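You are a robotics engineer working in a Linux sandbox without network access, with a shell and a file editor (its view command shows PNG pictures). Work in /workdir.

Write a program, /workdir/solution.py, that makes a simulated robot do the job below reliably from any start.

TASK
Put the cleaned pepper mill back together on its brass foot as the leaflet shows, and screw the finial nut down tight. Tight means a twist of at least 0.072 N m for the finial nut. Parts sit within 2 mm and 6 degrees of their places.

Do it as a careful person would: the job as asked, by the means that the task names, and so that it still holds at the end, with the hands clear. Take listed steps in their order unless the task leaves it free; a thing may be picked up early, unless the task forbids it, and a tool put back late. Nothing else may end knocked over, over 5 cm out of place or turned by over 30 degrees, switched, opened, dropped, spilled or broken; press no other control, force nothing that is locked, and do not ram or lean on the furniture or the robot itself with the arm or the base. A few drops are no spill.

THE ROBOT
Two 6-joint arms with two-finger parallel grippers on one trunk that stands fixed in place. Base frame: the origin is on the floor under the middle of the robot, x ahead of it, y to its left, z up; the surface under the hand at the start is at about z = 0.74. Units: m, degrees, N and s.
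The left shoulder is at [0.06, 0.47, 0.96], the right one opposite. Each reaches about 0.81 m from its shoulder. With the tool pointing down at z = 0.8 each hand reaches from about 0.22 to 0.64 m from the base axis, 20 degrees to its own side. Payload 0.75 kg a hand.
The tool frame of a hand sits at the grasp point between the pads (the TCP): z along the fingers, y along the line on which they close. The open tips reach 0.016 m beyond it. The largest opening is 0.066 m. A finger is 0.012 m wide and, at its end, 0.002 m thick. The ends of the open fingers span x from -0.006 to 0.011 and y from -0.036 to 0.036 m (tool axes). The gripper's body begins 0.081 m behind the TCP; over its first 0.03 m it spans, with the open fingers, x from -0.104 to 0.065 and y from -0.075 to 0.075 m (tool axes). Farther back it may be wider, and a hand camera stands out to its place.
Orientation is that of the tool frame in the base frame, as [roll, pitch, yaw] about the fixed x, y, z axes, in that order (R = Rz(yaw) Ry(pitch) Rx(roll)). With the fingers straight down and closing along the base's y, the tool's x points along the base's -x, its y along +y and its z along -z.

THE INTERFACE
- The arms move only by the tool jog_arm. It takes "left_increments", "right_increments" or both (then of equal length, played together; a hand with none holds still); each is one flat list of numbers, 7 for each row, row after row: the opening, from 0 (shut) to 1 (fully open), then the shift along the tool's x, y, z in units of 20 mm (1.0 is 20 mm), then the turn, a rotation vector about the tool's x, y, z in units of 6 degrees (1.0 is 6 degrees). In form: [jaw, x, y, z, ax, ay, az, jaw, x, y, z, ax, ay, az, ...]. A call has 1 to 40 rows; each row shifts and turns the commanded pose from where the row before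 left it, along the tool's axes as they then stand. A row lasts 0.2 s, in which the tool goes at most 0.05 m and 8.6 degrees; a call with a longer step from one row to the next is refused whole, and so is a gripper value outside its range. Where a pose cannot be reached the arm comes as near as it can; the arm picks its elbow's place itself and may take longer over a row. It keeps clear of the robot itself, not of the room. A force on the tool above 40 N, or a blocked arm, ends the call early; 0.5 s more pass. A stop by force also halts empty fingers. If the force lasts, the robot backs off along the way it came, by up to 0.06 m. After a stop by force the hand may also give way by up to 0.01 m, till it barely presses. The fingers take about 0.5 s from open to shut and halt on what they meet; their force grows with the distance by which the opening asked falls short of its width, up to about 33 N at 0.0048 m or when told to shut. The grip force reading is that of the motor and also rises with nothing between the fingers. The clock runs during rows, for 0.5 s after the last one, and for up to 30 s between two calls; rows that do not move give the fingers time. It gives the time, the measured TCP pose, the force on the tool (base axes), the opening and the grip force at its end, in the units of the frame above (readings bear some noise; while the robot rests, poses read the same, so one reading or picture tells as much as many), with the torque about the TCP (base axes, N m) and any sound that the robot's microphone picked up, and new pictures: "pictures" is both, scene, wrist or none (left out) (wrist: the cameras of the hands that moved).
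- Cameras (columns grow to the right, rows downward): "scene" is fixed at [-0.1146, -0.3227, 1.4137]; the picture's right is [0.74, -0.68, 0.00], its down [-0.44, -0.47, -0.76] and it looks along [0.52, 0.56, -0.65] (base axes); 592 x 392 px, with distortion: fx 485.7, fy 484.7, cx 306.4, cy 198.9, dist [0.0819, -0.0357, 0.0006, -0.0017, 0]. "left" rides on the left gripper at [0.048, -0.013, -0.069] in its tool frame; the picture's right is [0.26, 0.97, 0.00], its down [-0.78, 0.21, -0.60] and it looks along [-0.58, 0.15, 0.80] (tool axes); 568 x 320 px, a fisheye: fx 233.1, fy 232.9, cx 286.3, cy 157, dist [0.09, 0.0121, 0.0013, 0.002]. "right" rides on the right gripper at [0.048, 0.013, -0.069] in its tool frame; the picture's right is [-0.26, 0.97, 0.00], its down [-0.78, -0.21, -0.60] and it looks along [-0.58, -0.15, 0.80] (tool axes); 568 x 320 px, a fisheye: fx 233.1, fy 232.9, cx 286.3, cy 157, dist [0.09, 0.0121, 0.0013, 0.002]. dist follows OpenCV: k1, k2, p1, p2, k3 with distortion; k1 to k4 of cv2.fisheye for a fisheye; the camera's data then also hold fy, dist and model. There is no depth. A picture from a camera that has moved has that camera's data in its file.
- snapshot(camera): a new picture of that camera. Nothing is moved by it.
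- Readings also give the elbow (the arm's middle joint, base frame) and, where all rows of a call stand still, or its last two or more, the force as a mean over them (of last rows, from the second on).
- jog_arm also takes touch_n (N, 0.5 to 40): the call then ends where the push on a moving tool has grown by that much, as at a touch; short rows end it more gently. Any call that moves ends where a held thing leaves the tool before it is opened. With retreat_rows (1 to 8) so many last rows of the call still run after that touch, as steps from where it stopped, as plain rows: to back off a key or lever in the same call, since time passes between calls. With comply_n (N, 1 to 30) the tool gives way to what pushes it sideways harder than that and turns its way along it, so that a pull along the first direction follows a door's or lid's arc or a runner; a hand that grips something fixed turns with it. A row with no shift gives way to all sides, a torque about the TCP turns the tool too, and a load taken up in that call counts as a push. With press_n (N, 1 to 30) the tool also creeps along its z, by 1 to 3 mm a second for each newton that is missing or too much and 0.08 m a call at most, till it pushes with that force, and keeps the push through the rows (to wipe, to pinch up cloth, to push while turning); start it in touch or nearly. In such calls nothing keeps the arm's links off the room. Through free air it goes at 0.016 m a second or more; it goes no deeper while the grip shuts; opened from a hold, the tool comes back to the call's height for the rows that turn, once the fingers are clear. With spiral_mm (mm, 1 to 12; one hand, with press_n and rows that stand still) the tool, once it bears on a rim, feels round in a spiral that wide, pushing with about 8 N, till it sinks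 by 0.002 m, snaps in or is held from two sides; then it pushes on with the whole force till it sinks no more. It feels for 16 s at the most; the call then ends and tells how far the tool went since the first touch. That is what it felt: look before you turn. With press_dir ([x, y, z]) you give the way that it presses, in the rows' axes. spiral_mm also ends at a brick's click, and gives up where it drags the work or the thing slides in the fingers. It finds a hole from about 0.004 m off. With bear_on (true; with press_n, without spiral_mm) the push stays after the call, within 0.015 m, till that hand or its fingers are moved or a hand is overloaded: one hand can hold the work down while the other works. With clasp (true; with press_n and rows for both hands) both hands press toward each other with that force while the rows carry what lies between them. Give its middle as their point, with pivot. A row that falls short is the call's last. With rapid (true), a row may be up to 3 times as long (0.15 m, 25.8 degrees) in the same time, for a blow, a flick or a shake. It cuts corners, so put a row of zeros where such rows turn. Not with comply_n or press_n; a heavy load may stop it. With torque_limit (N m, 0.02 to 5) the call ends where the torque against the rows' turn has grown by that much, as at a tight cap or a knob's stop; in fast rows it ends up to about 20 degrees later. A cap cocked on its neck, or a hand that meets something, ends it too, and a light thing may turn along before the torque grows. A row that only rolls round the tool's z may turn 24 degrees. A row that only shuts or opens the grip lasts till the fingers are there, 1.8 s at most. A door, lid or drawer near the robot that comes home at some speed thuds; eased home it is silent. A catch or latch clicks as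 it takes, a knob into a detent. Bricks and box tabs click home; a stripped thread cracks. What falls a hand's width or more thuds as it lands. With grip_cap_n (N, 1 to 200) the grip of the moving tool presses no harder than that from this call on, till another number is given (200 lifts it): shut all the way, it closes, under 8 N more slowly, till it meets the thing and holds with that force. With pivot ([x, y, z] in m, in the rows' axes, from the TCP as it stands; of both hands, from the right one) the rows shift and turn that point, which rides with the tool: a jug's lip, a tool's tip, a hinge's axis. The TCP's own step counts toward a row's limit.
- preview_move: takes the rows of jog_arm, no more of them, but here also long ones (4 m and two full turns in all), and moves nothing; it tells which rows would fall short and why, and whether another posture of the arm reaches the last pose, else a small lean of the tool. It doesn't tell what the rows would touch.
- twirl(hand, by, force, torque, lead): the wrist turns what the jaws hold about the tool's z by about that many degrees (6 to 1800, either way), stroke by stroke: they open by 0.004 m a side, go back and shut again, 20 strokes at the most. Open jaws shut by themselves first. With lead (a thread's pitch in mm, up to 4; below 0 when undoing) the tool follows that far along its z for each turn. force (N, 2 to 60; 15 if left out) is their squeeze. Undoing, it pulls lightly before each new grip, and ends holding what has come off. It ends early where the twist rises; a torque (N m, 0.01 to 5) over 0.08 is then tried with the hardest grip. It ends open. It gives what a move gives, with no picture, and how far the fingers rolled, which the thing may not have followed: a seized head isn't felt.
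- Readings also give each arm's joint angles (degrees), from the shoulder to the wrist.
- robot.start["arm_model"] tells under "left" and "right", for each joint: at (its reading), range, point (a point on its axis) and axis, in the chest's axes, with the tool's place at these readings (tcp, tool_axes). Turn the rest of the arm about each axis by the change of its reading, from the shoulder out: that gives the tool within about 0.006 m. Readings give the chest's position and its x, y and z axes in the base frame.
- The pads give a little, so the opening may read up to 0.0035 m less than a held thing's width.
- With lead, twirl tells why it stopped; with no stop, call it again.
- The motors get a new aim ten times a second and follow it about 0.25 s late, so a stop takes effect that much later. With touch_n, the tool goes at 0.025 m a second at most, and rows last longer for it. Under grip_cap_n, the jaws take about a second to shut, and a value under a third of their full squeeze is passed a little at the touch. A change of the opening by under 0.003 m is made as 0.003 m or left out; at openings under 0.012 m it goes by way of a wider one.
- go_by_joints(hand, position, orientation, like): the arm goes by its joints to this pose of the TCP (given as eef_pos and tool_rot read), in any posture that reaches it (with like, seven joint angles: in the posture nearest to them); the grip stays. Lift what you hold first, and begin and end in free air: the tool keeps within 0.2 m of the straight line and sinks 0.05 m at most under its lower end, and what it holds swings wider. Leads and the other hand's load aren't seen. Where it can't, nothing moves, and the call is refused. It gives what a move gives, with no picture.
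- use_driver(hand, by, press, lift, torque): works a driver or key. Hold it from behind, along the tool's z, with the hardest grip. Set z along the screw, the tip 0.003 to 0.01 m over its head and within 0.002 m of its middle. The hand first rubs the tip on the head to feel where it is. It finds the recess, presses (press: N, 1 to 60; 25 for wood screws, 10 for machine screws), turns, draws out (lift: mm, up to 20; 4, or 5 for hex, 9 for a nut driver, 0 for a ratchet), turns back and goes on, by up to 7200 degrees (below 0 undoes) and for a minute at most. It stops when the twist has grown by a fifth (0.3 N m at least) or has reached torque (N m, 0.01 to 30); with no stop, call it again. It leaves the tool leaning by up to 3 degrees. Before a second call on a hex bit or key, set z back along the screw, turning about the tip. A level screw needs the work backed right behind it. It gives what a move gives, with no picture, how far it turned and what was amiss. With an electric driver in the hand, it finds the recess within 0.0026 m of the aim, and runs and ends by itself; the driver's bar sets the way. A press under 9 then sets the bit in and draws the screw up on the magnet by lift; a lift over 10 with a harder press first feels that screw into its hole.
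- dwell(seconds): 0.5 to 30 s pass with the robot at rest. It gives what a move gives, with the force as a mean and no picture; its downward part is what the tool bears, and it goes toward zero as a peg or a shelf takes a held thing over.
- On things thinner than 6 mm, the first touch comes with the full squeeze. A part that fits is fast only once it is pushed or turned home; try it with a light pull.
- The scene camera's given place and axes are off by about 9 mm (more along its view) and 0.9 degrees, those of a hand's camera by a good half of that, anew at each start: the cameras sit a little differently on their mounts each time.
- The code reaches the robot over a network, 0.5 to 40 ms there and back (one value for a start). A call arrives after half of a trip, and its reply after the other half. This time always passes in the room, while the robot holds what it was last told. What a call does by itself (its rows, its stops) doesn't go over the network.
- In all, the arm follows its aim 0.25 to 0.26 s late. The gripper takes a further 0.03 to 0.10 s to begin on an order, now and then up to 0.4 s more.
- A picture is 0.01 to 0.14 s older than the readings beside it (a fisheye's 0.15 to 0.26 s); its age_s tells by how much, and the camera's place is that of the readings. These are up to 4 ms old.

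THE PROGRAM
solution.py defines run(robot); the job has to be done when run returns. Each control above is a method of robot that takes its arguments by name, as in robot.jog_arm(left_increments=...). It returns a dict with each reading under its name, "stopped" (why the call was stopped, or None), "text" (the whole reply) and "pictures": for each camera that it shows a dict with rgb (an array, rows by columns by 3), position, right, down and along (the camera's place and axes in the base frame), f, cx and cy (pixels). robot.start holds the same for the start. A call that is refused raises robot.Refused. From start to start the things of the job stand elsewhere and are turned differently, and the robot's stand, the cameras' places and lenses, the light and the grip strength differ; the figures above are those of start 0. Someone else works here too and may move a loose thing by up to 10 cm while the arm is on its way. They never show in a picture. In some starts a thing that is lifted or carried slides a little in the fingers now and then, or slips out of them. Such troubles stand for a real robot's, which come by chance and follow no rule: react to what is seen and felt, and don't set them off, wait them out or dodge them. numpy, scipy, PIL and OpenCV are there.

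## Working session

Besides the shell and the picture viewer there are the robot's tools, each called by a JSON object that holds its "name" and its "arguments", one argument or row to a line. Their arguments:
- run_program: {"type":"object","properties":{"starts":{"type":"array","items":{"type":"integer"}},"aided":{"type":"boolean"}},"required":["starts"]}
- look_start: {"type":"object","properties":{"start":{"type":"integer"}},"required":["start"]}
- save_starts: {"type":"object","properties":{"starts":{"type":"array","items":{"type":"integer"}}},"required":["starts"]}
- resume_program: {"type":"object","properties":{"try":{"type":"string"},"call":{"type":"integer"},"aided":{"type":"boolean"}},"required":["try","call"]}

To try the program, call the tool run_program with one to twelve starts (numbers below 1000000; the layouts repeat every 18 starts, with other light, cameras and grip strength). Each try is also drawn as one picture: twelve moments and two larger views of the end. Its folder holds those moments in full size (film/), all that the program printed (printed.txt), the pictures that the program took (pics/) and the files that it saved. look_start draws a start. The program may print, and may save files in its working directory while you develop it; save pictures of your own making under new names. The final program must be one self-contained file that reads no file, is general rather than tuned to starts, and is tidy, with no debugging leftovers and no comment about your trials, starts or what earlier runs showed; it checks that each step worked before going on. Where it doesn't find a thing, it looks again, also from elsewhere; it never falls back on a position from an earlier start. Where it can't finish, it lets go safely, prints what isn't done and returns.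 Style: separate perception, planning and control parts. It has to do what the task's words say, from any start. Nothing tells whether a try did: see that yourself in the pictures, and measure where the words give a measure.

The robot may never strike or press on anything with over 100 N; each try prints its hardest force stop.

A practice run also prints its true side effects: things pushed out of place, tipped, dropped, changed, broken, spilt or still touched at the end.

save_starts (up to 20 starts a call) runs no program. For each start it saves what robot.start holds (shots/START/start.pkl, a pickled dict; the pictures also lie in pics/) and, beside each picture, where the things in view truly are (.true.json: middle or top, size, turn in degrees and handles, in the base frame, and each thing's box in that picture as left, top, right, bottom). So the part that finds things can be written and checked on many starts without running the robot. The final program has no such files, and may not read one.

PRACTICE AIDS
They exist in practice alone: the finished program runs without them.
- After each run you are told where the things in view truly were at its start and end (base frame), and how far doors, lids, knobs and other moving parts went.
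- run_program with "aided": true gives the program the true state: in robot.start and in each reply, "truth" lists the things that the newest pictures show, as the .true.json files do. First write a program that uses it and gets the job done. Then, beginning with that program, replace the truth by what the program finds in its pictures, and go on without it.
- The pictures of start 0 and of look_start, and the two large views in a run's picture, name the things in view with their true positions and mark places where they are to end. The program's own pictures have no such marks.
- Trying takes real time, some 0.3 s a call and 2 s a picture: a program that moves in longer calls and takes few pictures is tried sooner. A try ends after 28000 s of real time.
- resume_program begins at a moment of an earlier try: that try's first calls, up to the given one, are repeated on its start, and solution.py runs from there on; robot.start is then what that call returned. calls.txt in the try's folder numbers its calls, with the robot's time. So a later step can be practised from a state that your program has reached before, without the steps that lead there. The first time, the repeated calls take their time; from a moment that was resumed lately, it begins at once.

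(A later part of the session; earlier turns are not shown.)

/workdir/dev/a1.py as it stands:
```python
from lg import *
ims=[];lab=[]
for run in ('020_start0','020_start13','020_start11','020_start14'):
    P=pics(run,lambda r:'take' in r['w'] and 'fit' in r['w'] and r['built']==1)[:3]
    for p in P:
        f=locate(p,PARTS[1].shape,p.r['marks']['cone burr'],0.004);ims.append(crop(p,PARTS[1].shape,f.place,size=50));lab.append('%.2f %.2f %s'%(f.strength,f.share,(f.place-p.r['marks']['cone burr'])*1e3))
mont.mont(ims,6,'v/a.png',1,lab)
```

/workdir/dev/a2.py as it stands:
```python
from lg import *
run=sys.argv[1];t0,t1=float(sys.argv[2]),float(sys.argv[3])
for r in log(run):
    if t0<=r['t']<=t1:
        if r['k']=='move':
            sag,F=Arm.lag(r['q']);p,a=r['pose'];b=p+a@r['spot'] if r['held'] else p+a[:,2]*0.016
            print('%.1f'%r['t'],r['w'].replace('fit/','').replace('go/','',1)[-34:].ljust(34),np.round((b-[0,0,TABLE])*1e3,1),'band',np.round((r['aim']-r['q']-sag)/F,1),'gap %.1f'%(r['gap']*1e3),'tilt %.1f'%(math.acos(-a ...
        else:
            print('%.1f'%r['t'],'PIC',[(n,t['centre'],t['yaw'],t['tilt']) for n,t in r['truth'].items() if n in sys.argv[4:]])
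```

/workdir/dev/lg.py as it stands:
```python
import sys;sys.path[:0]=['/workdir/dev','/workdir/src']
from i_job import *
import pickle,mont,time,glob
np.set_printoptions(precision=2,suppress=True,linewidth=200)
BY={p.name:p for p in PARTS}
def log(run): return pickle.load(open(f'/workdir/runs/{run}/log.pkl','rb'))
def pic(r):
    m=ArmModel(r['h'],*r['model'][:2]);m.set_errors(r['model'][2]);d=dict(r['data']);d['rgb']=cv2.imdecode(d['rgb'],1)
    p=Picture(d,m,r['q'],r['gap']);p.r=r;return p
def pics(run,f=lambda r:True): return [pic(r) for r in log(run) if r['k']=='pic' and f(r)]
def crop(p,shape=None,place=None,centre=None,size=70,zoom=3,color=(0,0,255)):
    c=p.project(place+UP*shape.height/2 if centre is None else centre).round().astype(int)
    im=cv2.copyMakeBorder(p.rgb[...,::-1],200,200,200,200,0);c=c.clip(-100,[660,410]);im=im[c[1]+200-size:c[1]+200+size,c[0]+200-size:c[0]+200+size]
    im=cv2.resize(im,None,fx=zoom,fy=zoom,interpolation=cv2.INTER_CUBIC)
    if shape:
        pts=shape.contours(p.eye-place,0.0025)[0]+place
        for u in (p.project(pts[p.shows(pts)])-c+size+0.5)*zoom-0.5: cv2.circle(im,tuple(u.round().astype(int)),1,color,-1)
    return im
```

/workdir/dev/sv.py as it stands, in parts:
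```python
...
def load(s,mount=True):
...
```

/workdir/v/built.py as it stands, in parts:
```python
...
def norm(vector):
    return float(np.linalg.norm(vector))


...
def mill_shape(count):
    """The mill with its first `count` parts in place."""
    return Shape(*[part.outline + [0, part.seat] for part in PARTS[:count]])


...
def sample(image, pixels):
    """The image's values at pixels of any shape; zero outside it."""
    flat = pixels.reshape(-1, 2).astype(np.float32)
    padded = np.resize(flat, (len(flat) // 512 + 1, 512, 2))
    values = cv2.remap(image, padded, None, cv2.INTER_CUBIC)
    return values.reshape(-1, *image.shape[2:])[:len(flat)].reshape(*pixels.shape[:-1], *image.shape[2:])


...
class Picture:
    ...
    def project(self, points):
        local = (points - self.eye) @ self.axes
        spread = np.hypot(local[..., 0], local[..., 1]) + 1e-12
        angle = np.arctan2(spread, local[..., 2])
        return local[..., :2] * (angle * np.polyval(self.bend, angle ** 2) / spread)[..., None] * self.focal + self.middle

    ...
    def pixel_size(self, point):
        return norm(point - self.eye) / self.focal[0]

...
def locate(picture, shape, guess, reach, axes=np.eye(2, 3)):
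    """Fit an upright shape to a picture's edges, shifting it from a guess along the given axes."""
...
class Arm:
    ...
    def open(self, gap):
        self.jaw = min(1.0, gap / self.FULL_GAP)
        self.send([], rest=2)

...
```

View /workdir/start0/pics/000_scene.png

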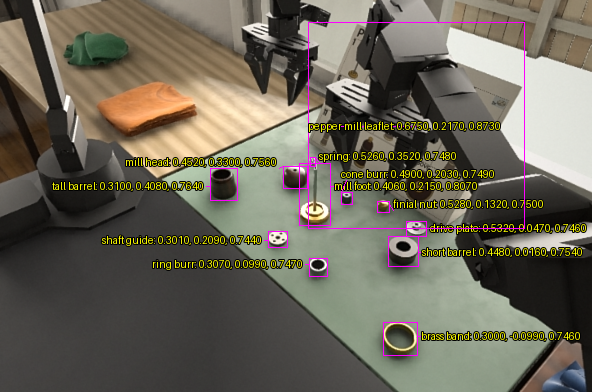

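```bash
cd /workdir; cat > dev/a3.py <<'E'
from lg import *
for run in sys.argv[1:]:
    P=pics(run,lambda r:r['w'].endswith('thread'))
    print(run)
    for p0,p in zip(P[::2],P[1::2]):
        r=p.r;part=BY[r['held']];T=r['truth']
        point,axes=p.tool
        f=locate(p,part.shape,point+axes@r['spot'],3*MM)
        foot=r['marks']['mill foot']
        tf=T.get('mill foot');tp=T.get(part.name)
        if not(tf and tp): print(part.name,'no truth');continue
        true=(np.array(tp['centre'])-tf['centre'])[:2]
        s='%-13s tilt %.1f str %.2f slide %s  err(mark) %s'%(part.name,tp['tilt'],f.strength,(f.place-point-axes@r['spot'])[:2]*1e3,((f.place-foot)[:2]-true)*1e3)
        for q in (p0,p):
            a=locate(q,mill_shape(r['built']),foot,4*MM);b=locate(q,SHAFT_TIP,foot+UP*0.121,4*MM)
            s+=' | disc %.2f %s tip %.2f %s'%(a.strength,np.round(((f.place-a.place)[:2]-true)*1e3,1),b.strength,np.round(((f.place-b.place)[:2]-true)*1e3,1))
        print(s)
E
cd dev; python a3.py 020_start11 020_start14; python - <<'E'
from lg import *
r=[r for r in log('020_start14') if r['k']=='pic'][30]
print(list(r['truth'].values())[:2])
E
```

```text
020_start11
cone burr     tilt 0.0 str 0.81 slide [-0.07  0.07]  err(mark) [-0.12 -0.87] | disc 0.57 [-1.3 -0.7] tip 0.64 [0.8 0.3] | disc 0.72 [-0. -1.] tip 0.70 [ 1.7 -4.8]
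ring burr     tilt 1.0 str 0.84 slide [-0.14 -0.24]  err(mark) [ 0.89 -0.36] | disc 0.48 [0.3 1. ] tip 0.62 [1.7 0.3] | disc 0.52 [ 1.3 -1. ] tip 0.42 [-2.8 -1.4]
spring        tilt 1.0 str 0.84 slide [-0.03  0.1 ]  err(mark) [ 0.79 -0.12] | disc 0.72 [1.  0.6] tip 0.60 [ 0.6 -0.8] | disc 0.70 [0.5 0.5] tip 0.60 [-0.7 -3. ]
shaft guide   tilt 0.0 str 0.93 slide [0.07 0.07]  err(mark) [0.21 0.65] | disc 0.77 [0.5 0.8] tip 0.69 [-0.3 -0. ] | disc 0.74 [-0.1  0.5] tip 0.73 [3.3 6.6]
tall barrel   tilt 1.0 str 0.63 slide [-0.91  0.89]  err(mark) [-0.77 -0.47] | disc 0.75 [-0.6 -0.7] tip 1.20 [-0.2  0.2] | disc 0.48 [-1.5 -1.2] tip 0.32 [-4.7 -0.3]
brass band    tilt 0.0 str 1.01 slide [ 0.41 -0.41]  err(mark) [-0.05 -0.02] | disc 0.84 [-0.1  0.1] tip 0.93 [ 1.5 -0.2] | disc 0.66 [ 0.3 -0.9] tip 0.70 [ 0.4 -0.7]
short barrel  tilt 1.0 str 1.05 slide [-0.07 -0.33]  err(mark) [-1.52 -0.21] | disc 0.94 [-1.   0.4] tip 0.91 [0.4 0.1] | disc 0.60 [-0.6 -0. ] tip 0.35 [-6.3 -5.3]
drive plate   tilt 1.0 str 0.67 slide [0.1 0.1]  err(mark) [-0.6  -0.04] | disc 0.69 [-0.3 -1. ] tip 0.87 [ 0.7 -1.5] | disc 0.48 [-0.5 -0.6] tip 0.40 [-5.4 -1.3]
mill head     tilt 1.0 str 0.89 slide [-0.16  0.88]  err(mark) [ 0.44 -0.57] | disc 0.56 [ 0.5 -0.6] tip 0.59 [-0.7 -3. ] | disc 0.34 [ 0.8 -0.9] tip 0.10 [3.4 0.4]
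finial nut    tilt 1.0 str 0.64 slide [0.07 0.1 ]  err(mark) [-1.25 -0.12] | disc 0.59 [-0.8 -0.3] tip 0.82 [-1.4 -0.3] | disc 0.53 [-0.5 -0.7] tip 0.60 [-1.9  1. ]
020_start14
cone burr     tilt 1.0 str 0.75 slide [0.15 0.15]  err(mark) [0.13 1.36] | disc 0.65 [-0.9  0.7] tip 0.72 [1.  1.6] | disc 0.63 [-0.7  0.6] tip 0.39 [4.9 0. ]
ring burr     tilt 1.0 str 0.79 slide [ 0.07 -0.07]  err(mark) [0.5  0.28] | disc 0.50 [1.1 1.5] tip 0.70 [1.4 1. ] | disc 0.59 [ 1.  -0.7] tip 0.49 [1.2 0.8]
spring        tilt 1.0 str 1.01 slide [ 0.37 -0.04]  err(mark) [0.65 0.67] | disc 0.72 [0.4 0.7] tip 0.73 [ 0.4 -0.4] | disc 0.72 [0.2 0.9] tip 0.68 [ 1.4 -1. ]
shaft guide   tilt 0.0 str 0.97 slide [0.08 0.04]  err(mark) [0.37 0.37] | disc 0.78 [0.  0.1] tip 0.59 [0.2 0.8] | disc 0.72 [0.  0.4] tip 0.84 [-0.8 -5.3]
tall barrel   tilt 0.0 str 0.68 slide [-0.13 -0.13]  err(mark) [0.89 0.  ] | disc 0.75 [ 1.1 -0.7] tip 1.02 [3.2 0. ] | disc 0.38 [1.4 0.2] tip 0.40 [ 0.8 -0.7]
brass band    tilt 0.0 str 0.83 slide [-0.07  0.19]  err(mark) [1.21 0.15] | disc 0.71 [ 0.8 -0.5] tip 0.67 [1.8 0.9] | disc 0.57 [1.  0.3] tip 0.79 [ 0.8 -0.5]
short barrel  tilt 1.0 str 0.74 slide [ 0.04 -0.15]  err(mark) [-0.25  0.45] | disc 0.94 [ 0.5 -0.1] tip 0.76 [2.  3.3] | disc 0.47 [-0.3  0.3] tip 0.24 [-3.7  0.1]
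drive plate   tilt 0.0 str 0.83 slide [0.27 0.23]  err(mark) [-0.66  1.99] | disc 0.61 [-0.6  1.1] tip 0.65 [ 0.1 -0. ] | disc 0.43 [0.4 1.1] tip 0.28 [-2.5 -2.4]
mill head     tilt 1.0 str 0.75 slide [ 1.09 -0.42]  err(mark) [1.78 0.06] | disc 0.62 [ 2.2 -0.2] tip 0.72 [ 4.9 -4.5] | disc 0.31 [ 0.5 -0.9] tip 0.09 [ 1.2 -2.2]
finial nut    tilt 1.0 str 0.75 slide [-0.3   0.41]  err(mark) [ 0.92 -0.15] | disc 0.52 [0.8 0.4] tip 1.00 [ 0.5 -0. ] | disc 0.55 [1.1 0.3] tip 0.77 [-3.3  2.2]
[{'name': 'mill foot', 'centre': [0.468, 0.142, 0.807], 'size': [0.064, 0.064, 0.134], 'yaw': 103.0, 'tilt': 0, 'foot_top_z': [0.74, 0.874]}, {'name': 'cone burr', 'centre': [0.468, 0.141, 0.76], 'size': [0.023, 0.023, 0.017], 'yaw': 18.0, 'tilt': 0, 'foot_top_z': [0.752, 0.769]}]
```

```bash
cd /workdir; grep -E "stroke|nut at|!" runs/020_start14/printed.txt | cut -c1-150 | head -60; python - <<'E'
import glob,json
ts={}
for f in sorted(glob.glob('/workdir/shots/*/pics/*scene*.true.json')):
    d=json.load(open(f));d=d if isinstance(d,list) else d.get('things',d)
    for t in d: ts.setdefault(t['name'],set()).add(t.get('tilt'))
print(len(glob.glob('/workdir/shots/*')),ts)
E
```

```text
stroke 0 twist -0.150 force [-1.16, 0.7, 8.58] [ -1.2   0.2 125.2]
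stroke 0 twist -0.160 force [2.7, -2.73, 9.22] [  0.1   1.7 124.4]
stroke 0 twist -0.170 force [0.18, -0.91, 8.14] [  1.3  -0.7 123.7]
nut at [ -0.   -0.5 127.3] 0.7891213270635781
stroke 1 twist -0.150 force [-0.43, -0.17, 10.57] [ -0.2   0.  131.4]
stroke 1 twist -0.150 force [-1.22, 0.91, 10.56] [  0.3   0.8 131.3]
stroke 1 twist -0.160 force [-0.88, 0.41, 10.77] [  0.9  -0.1 131.1]
nut at [ -0.4   0.1 126.6] 0.7629579801430806
stroke 2 twist -0.140 force [3.98, -3.76, 11.48] [  0.7   0.3 124.5]
stroke 2 twist -0.120 force [4.79, -4.28, 10.12] [  0.6   0.4 123.7]
stroke 2 twist -0.180 force [-4.8, 3.79, 8.46] [  0.2   0.4 123.3]
nut at [  0.4   0.  125.8] 0.7587967535896781
stroke 3 twist -0.170 force [3.89, -3.33, 12.32] [ -0.4   0.2 122.8]
stroke 3 twist -0.160 force [-1.59, 1.26, 9.6] [  0.1   1.  122.4]
stroke 3 twist -0.110 force [3.13, -2.99, 11.78] [  0.6   0.1 122.1]
nut at [ -0.6   0.7 125.1] 0.7778772174812102
stroke 4 twist -0.190 force [-4.31, 3.63, 9.25] [ -0.2  -0.6 129. ]
stroke 4 twist -0.120 force [-2.7, 2.21, 10.95] [  0.6   0.4 128.4]
stroke 4 twist -0.150 force [0.75, -0.51, 10.01] [  1.4  -0.8 128.1]
nut at [  0.2  -0.4 124.4] 0.7657799401388422
stroke 5 twist -0.160 force [4.49, -3.67, 16.62] [ -0.2   2.2 116.1]
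stroke 5 twist -0.170 force [5.38, -5.32, 15.1] [ -1.6   0.9 116. ]
stroke 5 twist -0.150 force [2.34, -3.69, 16.38] [ -4.3  -0.5 116.1]
stroke 5 twist -0.180 force [1.35, -3.84, 19.03] [ -7.1   0.1 116.1]
stroke 5 twist -0.230 force [-6.04, 4.2, 18.08] [ -5.8   3.1 116.2]
stroke 5 twist -0.180 force [0.45, -1.54, 20.8] [ -5.    3.7 116.2]
nut at [ -4.5   3.8 123.7] 0.7871929364019394
stroke 6 twist -0.170 force [-3.26, 2.21, 18.79] [ -1.4   0.6 116. ]
stroke 6 twist -0.210 force [4.38, -4.35, 20.28] [ -1.9   0.1 116.1]
stroke 6 twist -0.190 force [5.05, -5.15, 20.63] [ -2.1   0.2 115.9]
stroke 6 twist -0.190 force [2.74, -4.14, 20.7] [ -2.4   0.3 116. ]
stroke 6 twist -0.280 force [1.52, -2.61, 20.69] [ -2.2   0.2 115.9]
stroke 6 twist -0.270 force [4.82, -5.52, 22.1] [ -2.3  -0.  115.6]
nut at [ -3.1  -0.2 123. ] 0.8299700997435722
stroke 7 twist -0.340 force [5.99, -5.93, 25.32] [ -2.5  -0.1 115.6]
stroke 7 twist -0.410 force [1.66, -2.26, 24.61] [ -3.6   0.1 115.5]
stroke 7 twist -0.330 force [2.6, -3.31, 23.93] [ -3.3   1.5 115.8]
stroke 7 twist -0.390 force [-2.0, 0.74, 23.07] [ -2.1   2.3 115.8]
stroke 7 twist -0.320 force [-0.66, 0.09, 22.55] [ -0.8   2.6 115.7]
stroke 7 twist -0.420 force [1.88, -2.09, 22.93] [ -0.6   1.5 115.7]
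nut at [ -0.9   1.2 123. ] 0.8475840353457428
stroke 8 twist -0.290 force [3.97, -3.42, 18.17] [ -1.9   2.8 115.6]
stroke 8 twist -0.360 force [-2.69, 1.33, 17.63] [ -3.1   4.1 115.7]
stroke 8 twist -0.320 force [-1.75, 1.33, 19.38] [ -2.5   6.4 115.5]
stroke 8 twist -0.410 force [0.47, 1.39, 18.52] [  1.    9.9 115.7]
stroke 8 twist -0.320 force [-0.16, 1.5, 17.09] [  2.7   9.  115.9]
stroke 8 twist -0.350 force [0.5, 0.63, 17.63] [  3.    6.5 115.7]
nut at [  1.8   2.8 123. ] 0.3949577257887548
stroke 9 twist -0.400 force [4.57, -4.06, 22.65] [ -0.8   3.  115.6]
stroke 9 twist -0.440 force [0.9, -0.89, 22.11] [ -1.6   4.4 115.6]
stroke 9 twist -0.390 force [-2.3, 1.5, 22.34] [ -1.2   5.6 115.5]
stroke 9 twist -0.370 force [-0.94, 1.68, 21.64] [  1.5   7.2 115.7]
stroke 9 twist -0.350 force [-3.02, 3.27, 19.95] [  3.1   6.9 115.6]
stroke 9 twist -0.360 force [1.48, -0.76, 21.49] [  1.3   5.  115.5]
nut at [ -1.2   2.6 123. ] 0.34920085423476643
stroke 10 twist -0.180 force [1.54, -5.19, 22.53] [ -8.7 -10.1 114.5]
  ! 749 go/fit/screw ['stopped in row 3 (left hand): the held thing left the tool; the commanded pose is now the measured one']
18 {'mill foot': {0}, 'cone burr': {0}, 'ring burr': {0}, 'spring': {0}, 'shaft guide': {0}, 'tall barrel': {0}, 'brass band': {0}, 'short barrel': {0}, 'drive plate': {0}, 'mill head': {0}, 'finial nut': {0}, 'pepper mill leaflet': {0}, 'blue napkin': {None}}
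```

```bash
cd /workdir/dev; python a1.py
```

```text
(no output)
```

View /workdir/v/a.png

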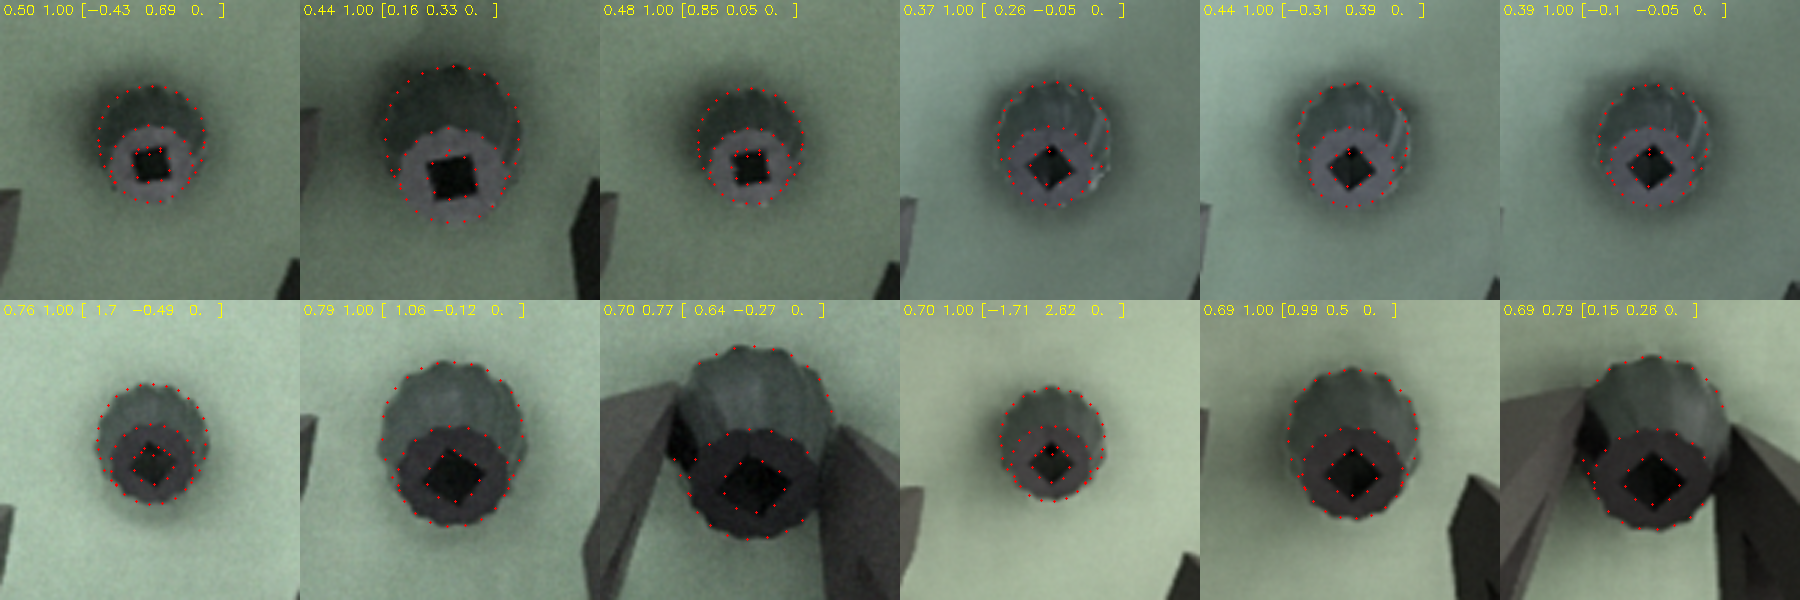

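```bash
cd /workdir/dev; python a2.py 020_start14 560 660 "finial nut" "mill foot" | cut -c1-170 | awk 'NR>12' | head -75
```

```text
580.5 screw/close_on/grip                [466.2 140.5 129.4] band [ 0.2  0.9  0.3 -1.4  3.2  0.7] gap 20.6 tilt 0.2 f [-3.  2.  4.] tz -0.11
582.0 screw/push                         [466.3 140.5 129.3] band [ 0.   1.9  1.8 -0.   0.   0. ] gap 20.6 tilt 0.2 f [-1.  1.  9.] tz 0.01
584.6 screw                              [466.4 140.3 128.8] band [ 0.   1.9  1.7 -0.1  1.2 -1.3] gap 20.6 tilt 0.3 f [ 8. -6. 14.] tz 0.17
587.1 screw                              [466.1 140.2 128.4] band [-0.   1.9  1.4 -0.4  2.3 -2.5] gap 20.6 tilt 0.4 f [-2.  2. 10.] tz 0.16
589.6 screw                              [466.1 140.2 128.1] band [-0.1  1.8  1.6 -0.   1.4 -0.9] gap 20.6 tilt 0.2 f [ 4. -5. 13.] tz 0.11
590.5 screw/relax                        [466.1 140.3 128.2] band [ 0.  0. -0. -0. -0.  0.] gap 20.6 tilt 0.2 f [-3.  2. -1.] tz 0.05
591.7 screw/open                         [466.1 140.2 128.3] band [ 0.   0.   0.  -0.  -0.2  0. ] gap 33.6 tilt 0.2 f [-1.  2. -2.] tz 0.04
595.6 screw                              [465.4 140.8 127.4] band [ 0.1  0.1 -0.4 -0.4  0.2  0.8] gap 33.6 tilt 0.1 f [-4.  3. -2.] tz -0.11
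595.6 PIC [('mill foot', [0.468, 0.139, 0.807], 107.0, 0), ('finial nut', [0.468, 0.139, 0.875], 124.0, 0)]
596.6 screw/line                         [465.6 141.  138.1] band [ 0.1 -0.9 -0.8  0.2  0.9  1.6] gap 33.6 tilt 0.1 f [-0. -0. -5.] tz -0.13
597.7 screw/close_on/sink                [464.9 141.  128.9] band [-0.   0.9  0.6 -0.2  1.4  1.3] gap 33.6 tilt 0.0 f [ 1. -2.  3.] tz -0.12
598.6 screw/close_on/sink                [466.  141.6 130.4] band [ 0.1 -1.  -1.3  0.2  3.3  0.4] gap 33.6 tilt 0.3 f [ 1. -0. -5.] tz -0.09
599.5 screw/close_on/trim                [467.1 140.  133.2] band [ 0.  -0.6 -1.4  1.5  4.6  0.2] gap 33.6 tilt 0.9 f [ 8. -5. -4.] tz -0.14
600.5 screw/close_on/trim                [466.5 140.  135.1] band [ 0.1 -0.6 -0.7  0.7  0.9  0.3] gap 33.6 tilt 0.6 f [ 2. -3. -3.] tz 0.03
601.4 screw/close_on/trim                [466.  140.1 135.3] band [ 0.1 -0.5 -0.9  0.   4.2  0.5] gap 33.6 tilt 0.6 f [ 2. -3. -3.] tz 0.03
602.3 screw/close_on/trim                [466.  140.  135.5] band [ 0.1 -0.5 -0.8 -1.7  3.2  0.4] gap 33.6 tilt 0.6 f [ 3. -3. -3.] tz 0.06
603.8 screw/close_on/grip                [466.2 140.2 135.6] band [ 0.2 -0.5 -0.7 -1.7  3.1  0.5] gap 20.6 tilt 0.6 f [ 3. -3. -0.] tz 0.02
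605.4 screw/push                         [466.3 140.1 135.3] band [-0.   2.   1.3  0.2  2.4 -0.1] gap 20.6 tilt 0.8 f [ 7. -6. 12.] tz 0.07
607.9 screw                              [465.9 140.3 135. ] band [-0.1  2.1  1.1  0.4  2.5 -2.2] gap 20.6 tilt 0.8 f [-5.  5.  9.] tz 0.19
610.4 screw                              [466.  140.4 134.5] band [-0.   1.9  1.3  0.2  1.9 -1.6] gap 20.6 tilt 0.6 f [-1. -0. 12.] tz 0.12
612.9 screw                              [466.2 140.1 134. ] band [-0.1  1.9  1.3  0.4  2.4 -1.1] gap 20.6 tilt 0.7 f [ 4. -3. 12.] tz 0.15
613.9 screw/relax                        [466.3 140.1 134.1] band [ 0.  -0.   0.1 -0.  -0.2  0. ] gap 20.6 tilt 0.7 f [10. -8.  3.] tz 0.02
615.2 screw/open                         [465.8 140.6 133.7] band [ 0.1  0.1 -0.3 -0.2  0.1  0.5] gap 33.6 tilt 0.6 f [-2.  2. -0.] tz 0.03
619.1 screw                              [466.6 140.5 133.9] band [-0.   0.1 -0.3  1.1  1.3  1. ] gap 33.6 tilt 0.8 f [ 2. -1.  1.] tz -0.13
619.1 PIC [('mill foot', [0.468, 0.139, 0.807], 107.0, 0), ('finial nut', [0.468, 0.139, 0.875], 162.0, 0)]
620.1 screw/line                         [465.1 140.8 134.7] band [ 0.1  0.7 -0.8  0.2  0.2  0.6] gap 33.6 tilt 0.3 f [-11.  10.  -2.] tz -0.1
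621.2 screw/close_on/sink                [465.2 140.9 128.6] band [-0.   0.9  0.6  0.8  0.6  0.4] gap 33.6 tilt 0.2 f [ 2. -1.  4.] tz -0.04
622.1 screw/close_on/sink                [464.5 141.5 130.7] band [ 0.1 -0.9 -1.2  0.4 -0.1  0.6] gap 33.6 tilt 0.4 f [ 0.  1. -5.] tz 0.04
623.1 screw/close_on/trim                [466.7 139.9 132.7] band [ 0.1 -0.6 -1.3  0.5  1.5  0.6] gap 33.6 tilt 0.5 f [ 4. -4. -4.] tz -0.01
624.0 screw/close_on/trim                [466.  140.3 133.9] band [ 0.1 -0.5 -1.1  0.3  0.9  0.6] gap 33.6 tilt 0.3 f [-2.  1. -4.] tz -0.01
625.5 screw/close_on/grip                [466.2 140.2 135. ] band [ 0.1 -0.5 -0.7  0.3 -0.5  0.6] gap 20.6 tilt 0.3 f [ 6. -6. -1.] tz -0.02
627.0 screw/push                         [464.6 143.  122.2] band [0.4 2.8 2.9 0.2 2.4 0. ] gap 20.2 tilt 1.0 f [ 9. -6. 17.] tz 0.03
628.8 screw                              [465.8 143.  122.1] band [ 0.5  2.7  3.1  1.3  3.1 -1.1] gap 20.2 tilt 0.8 f [ 7. -6. 18.] tz 0.16
630.5 screw                              [464.8 141.3 122. ] band [ 0.3  2.8  2.6 -1.6  5.6 -1.3] gap 20.2 tilt 0.7 f [ 3. -4. 14.] tz 0.17
632.2 screw                              [462.1 139.2 122.1] band [-0.8  2.8  2.7 -2.7  4.1 -1.2] gap 20.2 tilt 0.9 f [ 1. -3. 15.] tz 0.15
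634.0 screw                              [458.7 139.5 122.1] band [-1.8  2.9  2.5 -1.9 -0.3 -1.5] gap 20.2 tilt 1.5 f [ 2. -5. 20.] tz 0.18
635.7 screw                              [459.5 142.8 122.2] band [-0.9  2.9  2.4 -0.1 -2.6 -1.7] gap 20.2 tilt 1.8 f [-9.  6. 18.] tz 0.23
637.4 screw                              [460.2 144.  122.2] band [-0.4  3.1  1.9 -0.  -0.9 -1.3] gap 20.2 tilt 1.7 f [-0.  0. 21.] tz 0.18
638.3 screw/relax                        [460.2 144.2 122.5] band [ 0.1  0.1 -0.   0.  -0.1  0.4] gap 20.2 tilt 1.7 f [-3.  3.  0.] tz -0.12
639.4 screw/open                         [460.2 144.1 122.7] band [ 0.   0.1  0.   0.  -0.4  0.4] gap 34.1 tilt 1.7 f [-3.  2. -2.] tz -0.02
643.4 screw                              [459.3 144.8 122.1] band [ 0.1  0.1 -0.3 -0.2 -1.1  1.8] gap 34.1 tilt 2.0 f [-8.  6. -2.] tz -0.13
643.4 PIC [('mill foot', [0.464, 0.144, 0.807], 83.0, 0), ('finial nut', [0.464, 0.144, 0.874], -165.0, 0)]
644.3 screw/line                         [461.4 144.3 136.5] band [ 0.1 -0.9  0.9 -0.2  0.3  2.1] gap 34.1 tilt 0.3 f [12. -9. -0.] tz -0.08
645.5 screw/close_on/sink                [460.9 145.  128.9] band [0.  1.2 0.2 0.5 2.3 0.6] gap 34.1 tilt 0.4 f [ 2. -0.  4.] tz -0.12
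647.0 screw/close_on/grip                [461.  145.2 128.8] band [ 0.2  1.2  0.2 -0.1  2.1  0.9] gap 20.4 tilt 0.3 f [-1.  1.  4.] tz 0.0
648.5 screw/push                         [461.2 145.3 122. ] band [ 0.   3.2  3.9  0.3  2.2 -0.4] gap 20.2 tilt 0.2 f [ 8. -8. 21.] tz 0.01
650.2 screw                              [460.1 145.3 122. ] band [-0.   3.4  3.3 -1.   3.1 -2.2] gap 20.2 tilt 0.2 f [-3.  2. 20.] tz 0.17
652.0 screw                              [460.  144.3 122.1] band [-0.4  3.4  3.4 -0.6  3.5 -2. ] gap 20.2 tilt 0.1 f [ 6. -6. 20.] tz 0.21
653.7 screw                              [459.6 143.7 121.9] band [-0.5  3.4  3.2 -1.5  4.4 -1.6] gap 19.9 tilt 0.1 f [ 5. -5. 20.] tz 0.19
655.4 screw                              [458.8 143.6 122. ] band [-0.7  3.4  3.3 -1.9  3.  -1.6] gap 19.9 tilt 0.2 f [ 4. -4. 21.] tz 0.19
657.1 screw                              [458.4 143.9 121.9] band [-0.8  3.4  3.3 -1.5  2.5 -2.5] gap 19.9 tilt 0.3 f [-1. -1. 20.] tz 0.28
659.0 screw                              [458.2 144.3 121.6] band [-0.7  3.5  2.8 -1.7  3.6 -2.3] gap 20.2 tilt 0.3 f [ 1. -2. 21.] tz 0.27
659.9 screw/relax                        [458.2 144.2 121.9] band [-0.1  0.1 -0.2  0.2  0.7 -0.1] gap 20.2 tilt 0.2 f [ 6. -4. -0.] tz -0.03
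```

```bash
cd /workdir/dev; cat > a4.py <<'E'
from lg import *
E={j:[] for j in range(6)}
for run in sys.argv[1:]:
    L=[r for r in log(run) if r['k']=='move'];prev={};mem={}
    for r in L:
        h=r['h'];p=prev.get(h);prev[h]=r
        if p is None: continue
        w=r['w'];free=(not 'wiggle' in w and not 'push' in w and not w.endswith('screw') and not 'relax' in w and not w.endswith(('grip','open')) and not ('thread' in w and w.endswith(('sink','trim'))) and not 'set_down' in w)
        if not free: continue
        sag,F=Arm.lag(r['q']);dq=r['q']-p['q'];da=r['aim']-p['aim']
        small=w.endswith(('sink','trim','line'))
        for j in range(6):
            d=np.sign(da[j])
            if abs(da[j])>0.02*DEG and dq[j]*d>0.08*DEG and small:
                e=(r['aim']-r['q']-sag-d*F)[j]/DEG
                if (h,j,d) in mem and w.endswith(('sink','trim')): E[j].append((d,e,e-mem[h,j,d][0],r['t']-mem[h,j,d][1],F[j]/DEG))
                mem[h,j,d]=(e,r['t'])
for j in range(6):
    A=np.array(E[j])
    for d in (1,-1):
        a=A[A[:,0]==d] if len(A) else A
        if len(a): 
            b=a[a[:,3]<6]
            print(j,d,len(a),'F %.2f'%a[:,4].mean(),'model err mean %.2f sd %.2f'%(a[:,1].mean(),a[:,1].std()),'prev err rms %.2f'%np.sqrt((a[:,2]**2).mean()),'recent n %d rms %.2f (model %.2f)'%(len(b),np.sqrt((b[:,2]**2).mean()),np.sqrt((b[:,1]**2).mean())))
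E
python a4.py 020_start11 020_start14 020_start0 020_start13 2>&1 | grep -v Warn; python - <<'E'
from lg import *
for run in ('020_start11','020_start14'):
    L=[r for r in log(run) if r['k']=='move' and r['w'].endswith(('close_on/trim','close_on/sink','take/line'))]
    for t0 in range(0,900,100):
        A=[(r['aim']-r['q']-Arm.lag(r['q'])[0])/DEG for r in L if t0<=r['t']<t0+100]
        if A: print(run,t0,len(A),np.percentile(A,15,axis=0),np.percentile(A,85,axis=0))
E
```

```text
1 1 40 F 0.78 model err mean -0.07 sd 0.18 prev err rms 0.18 recent n 28 rms 0.16 (model 0.21)
1 -1 14 F 0.80 model err mean 0.08 sd 0.24 prev err rms 0.20 recent n 4 rms 0.13 (model 0.21)
2 1 26 F 0.49 model err mean -0.33 sd 0.27 prev err rms 0.41 recent n 11 rms 0.36 (model 0.47)
2 -1 6 F 0.52 model err mean 0.10 sd 0.23 prev err rms 0.28 recent n 6 rms 0.28 (model 0.25)
3 1 33 F 0.15 model err mean -0.12 sd 0.18 prev err rms 0.20 recent n 13 rms 0.24 (model 0.28)
3 -1 32 F 0.15 model err mean 0.03 sd 0.15 prev err rms 0.22 recent n 16 rms 0.19 (model 0.12)
4 1 21 F 0.15 model err mean -0.07 sd 0.37 prev err rms 0.16 recent n 13 rms 0.18 (model 0.33)
4 -1 78 F 0.15 model err mean 0.21 sd 0.35 prev err rms 0.32 recent n 63 rms 0.28 (model 0.42)
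5 1 16 F 0.30 model err mean -0.09 sd 0.13 prev err rms 0.29 recent n 6 rms 0.25 (model 0.20)
5 -1 20 F 0.30 model err mean 0.33 sd 0.27 prev err rms 0.31 recent n 11 rms 0.28 (model 0.44)
020_start11 0 7 [-0.29  0.29  0.28 -0.14 -0.46 -0.09] [-0.22  0.51  0.39  0.1  -0.25  0.1 ]
020_start11 100 18 [-0.09 -1.    0.65 -0.33 -0.54 -0.01] [ 0.32  0.4   0.97 -0.06 -0.26  0.43]
020_start11 200 19 [ 0.27 -0.91  0.64 -0.52 -0.84  0.05] [ 0.32  0.22  0.79 -0.18 -0.2   0.63]
020_start11 300 7 [ 0.17 -0.68  0.01 -0.2  -0.17 -0.2 ] [0.23 0.82 0.24 0.02 0.2  0.44]
020_start11 400 15 [-0.11 -0.82  0.32 -0.63 -0.57  0.11] [ 0.41  0.07  0.8  -0.12 -0.04  0.81]
020_start11 500 13 [ 0.01 -0.33 -0.71 -0.06 -0.11 -0.26] [0.36 0.91 0.12 0.19 0.17 0.14]
020_start11 600 16 [-0.21 -0.62 -0.7  -0.25 -0.11 -0.05] [ 0.36  0.88 -0.05  0.11  0.21  0.37]
020_start14 0 5 [-0.38 -0.1  -0.02 -0.22 -0.2  -0.06] [-0.26  0.53  0.47  0.11  0.1   0.47]
020_start14 100 22 [-0.44  0.6  -0.84  0.02  0.04 -0.4 ] [-0.21  0.99 -0.28  0.25  0.6   0.  ]
020_start14 200 12 [ 0.15 -0.07 -0.36  0.09  0.14 -0.22] [0.34 0.84 0.26 0.32 0.61 0.02]
020_start14 300 20 [-0.29 -0.88 -0.65  0.07 -0.44 -0.4 ] [0.28 0.74 0.43 0.33 0.7  0.14]
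020_start14 400 20 [ 0.28 -0.85 -0.36 -0.26  0.48 -0.24] [0.66 0.5  0.06 0.16 0.91 0.41]
020_start14 500 12 [ 0.   -0.84 -0.43 -0.16 -0.18  0.06] [0.02 0.8  0.3  0.17 0.52 0.31]
020_start14 600 17 [-0.03 -0.66 -0.52 -0.1  -0.02 -0.24] [0.03 0.85 0.06 0.1  0.42 0.17]
020_start14 700 6 [ 0.23  0.79 -0.2  -0.15  0.18 -0.38] [0.29 0.91 0.13 0.02 0.49 0.28]
```

```bash
cd /workdir/dev; cat > a5.py <<'E'
from lg import *
rng=np.random.default_rng(0);R=[]
for run in sys.argv[1:]:
    for r in log(run):
        if r['k']!='pic' or r['held'] or not r['marks'] or r['gap']<0.03: continue
        p=pic(r)
        bright=np.median(p.rgb[...,1][p.mat]) if p.mat.any() else 0
        for n,pl in r['marks'].items():
            part=BY[n];t=r['truth'].get(n)
            if part is FOOT or not t or np.hypot(*(pl[:2]-t['centre'][:2]))>0.015 or p.pixel_size(pl)>2*MM: continue
            f=locate(p,part.shape,pl,4*MM)
            if f.share<0.7: continue
            for _ in range(20):
                c=pl+np.r_[rng.uniform(-.08,.08,2),0]
                if min(norm(c-m)-BY[k].radius-(0.05 if k=='mill foot' else 0) for k,m in r['marks'].items())>part.radius+0.02 and sample(p.mat.astype(np.float32),p.project(c))>0.5:
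                    g=locate(p,part.shape,c,4*MM);break
            else: g=None
            R.append((run,n,p.pixel_size(pl)*1e3,bright,f.strength,g.strength if g and g.share>0.7 else np.nan))
pickle.dump(R,open('/workdir/v/a5.pkl','wb'))
for n in BY:
    for lo,hi in ((0,0.8),(0.8,2)):
        a=np.array([x[2:] for x in R if x[1]==n and lo<x[2]<=hi])
        if len(a): print(n.ljust(13),lo,len(a),'present',np.percentile(a[:,2],[0,5,50]),'bare',np.nanpercentile(a[:,3],[50,95,100]))
for run in sys.argv[1:]:
    a=np.array([x[2:] for x in R if x[0]==run]);print(run,np.percentile(a[:,1],[5,50,95]),np.percentile(a[:,2],[5,50]),np.nanpercentile(a[:,3],[50,95]))
E
time python a5.py 020_start11 020_start14 020_start0 020_start13 2>&1 | grep -v Warn
```

```text
Traceback (most recent call last):
  File "/workdir/dev/a5.py", line 15, in <module>
    if min(norm(c-m)-BY[k].radius-(0.05 if k=='mill foot' else 0) for k,m in r['marks'].items())>part.radius+0.02 and sample(p.mat.astype(np.float32),p.project(c))>0.5:
                                                                                                                      ~~~~~~^^^^^^^^^^^^^^^^^^^^^^^^^^^^^^^^^^^^^^^
  File "/workdir/src/c_pictures.py", line 30, in sample
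    return values.reshape(-1, *image.shape[2:])[:len(flat)].reshape(*pixels.shape[:-1], *image.shape[2:])
           ~~~~~~~~~~~~~~~~~~~~~~~~~~~~~~~~~~~~~~~~~~~~~~~~~~~~~~~~^^^^^^^^^^^^^^^^^^^^^^^^^^^^^^^^^^^^^^
TypeError: reshape() takes exactly 1 argument (0 given)
real	0m0.539s
user	0m0.718s
sys	0m0.076s
```

```bash
cd /workdir/dev; sed -i 's/p.project(c))>0.5/p.project(c[None]))[0]>0.5/' a5.py; time python a5.py 020_start11 020_start14 020_start0 020_start13 2>&1 | grep -v Warn
```

```text
cone burr     0 18 present [0.36 0.37 0.48] bare [0.06 0.19 0.19]
cone burr     0.8 3 present [0.93 0.94 0.95] bare [0.15 0.21 0.22]
ring burr     0 8 present [0.65 0.67 0.76] bare [0.09 0.13 0.13]
ring burr     0.8 5 present [0.73 0.76 0.9 ] bare [0.09 0.24 0.26]
spring        0 5 present [0.67 0.67 0.8 ] bare [0.04 0.05 0.06]
spring        0.8 28 present [0.57 0.58 0.79] bare [0.05 0.2  0.36]
shaft guide   0 11 present [1.04 1.05 1.17] bare [0.09 0.22 0.23]
shaft guide   0.8 17 present [1.01 1.03 1.18] bare [0.07 0.12 0.13]
tall barrel   0 6 present [0.58 0.58 0.62] bare [0.06 0.06 0.06]
tall barrel   0.8 10 present [0.81 0.82 0.88] bare [0.11 0.2  0.21]
brass band    0 9 present [0.71 0.71 0.76] bare [0.03 0.07 0.08]
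brass band    0.8 20 present [0.68 0.77 0.9 ] bare [0.04 0.27 0.27]
short barrel  0 6 present [0.66 0.67 0.78] bare [0.12 0.15 0.15]
short barrel  0.8 29 present [0.61 0.72 0.95] bare [0.14 0.23 0.28]
drive plate   0 11 present [0.58 0.58 0.79] bare [0.06 0.15 0.15]
drive plate   0.8 13 present [0.65 0.68 0.71] bare [0.17 0.33 0.36]
mill head     0 7 present [0.76 0.77 0.83] bare [0.11 0.18 0.18]
mill head     0.8 28 present [0.6  0.64 0.95] bare [0.09 0.23 0.28]
finial nut    0 11 present [0.65 0.65 0.71] bare [0.06 0.15 0.17]
finial nut    0.8 36 present [0.63 0.7  0.82] bare [0.11 0.26 0.32]
020_start11 [163.5 183.  204. ] [0.69 0.9 ] [0.1  0.24]
020_start14 [154.5  175.   199.25] [0.61 0.76] [0.06 0.23]
020_start0 [115.8 126.  168.2] [0.46 0.75] [0.11 0.25]
020_start13 [126.8 182.  198.4] [0.4  0.82] [0.05 0.3 ]
real	0m17.188s
user	0m32.944s
sys	0m0.771s
```

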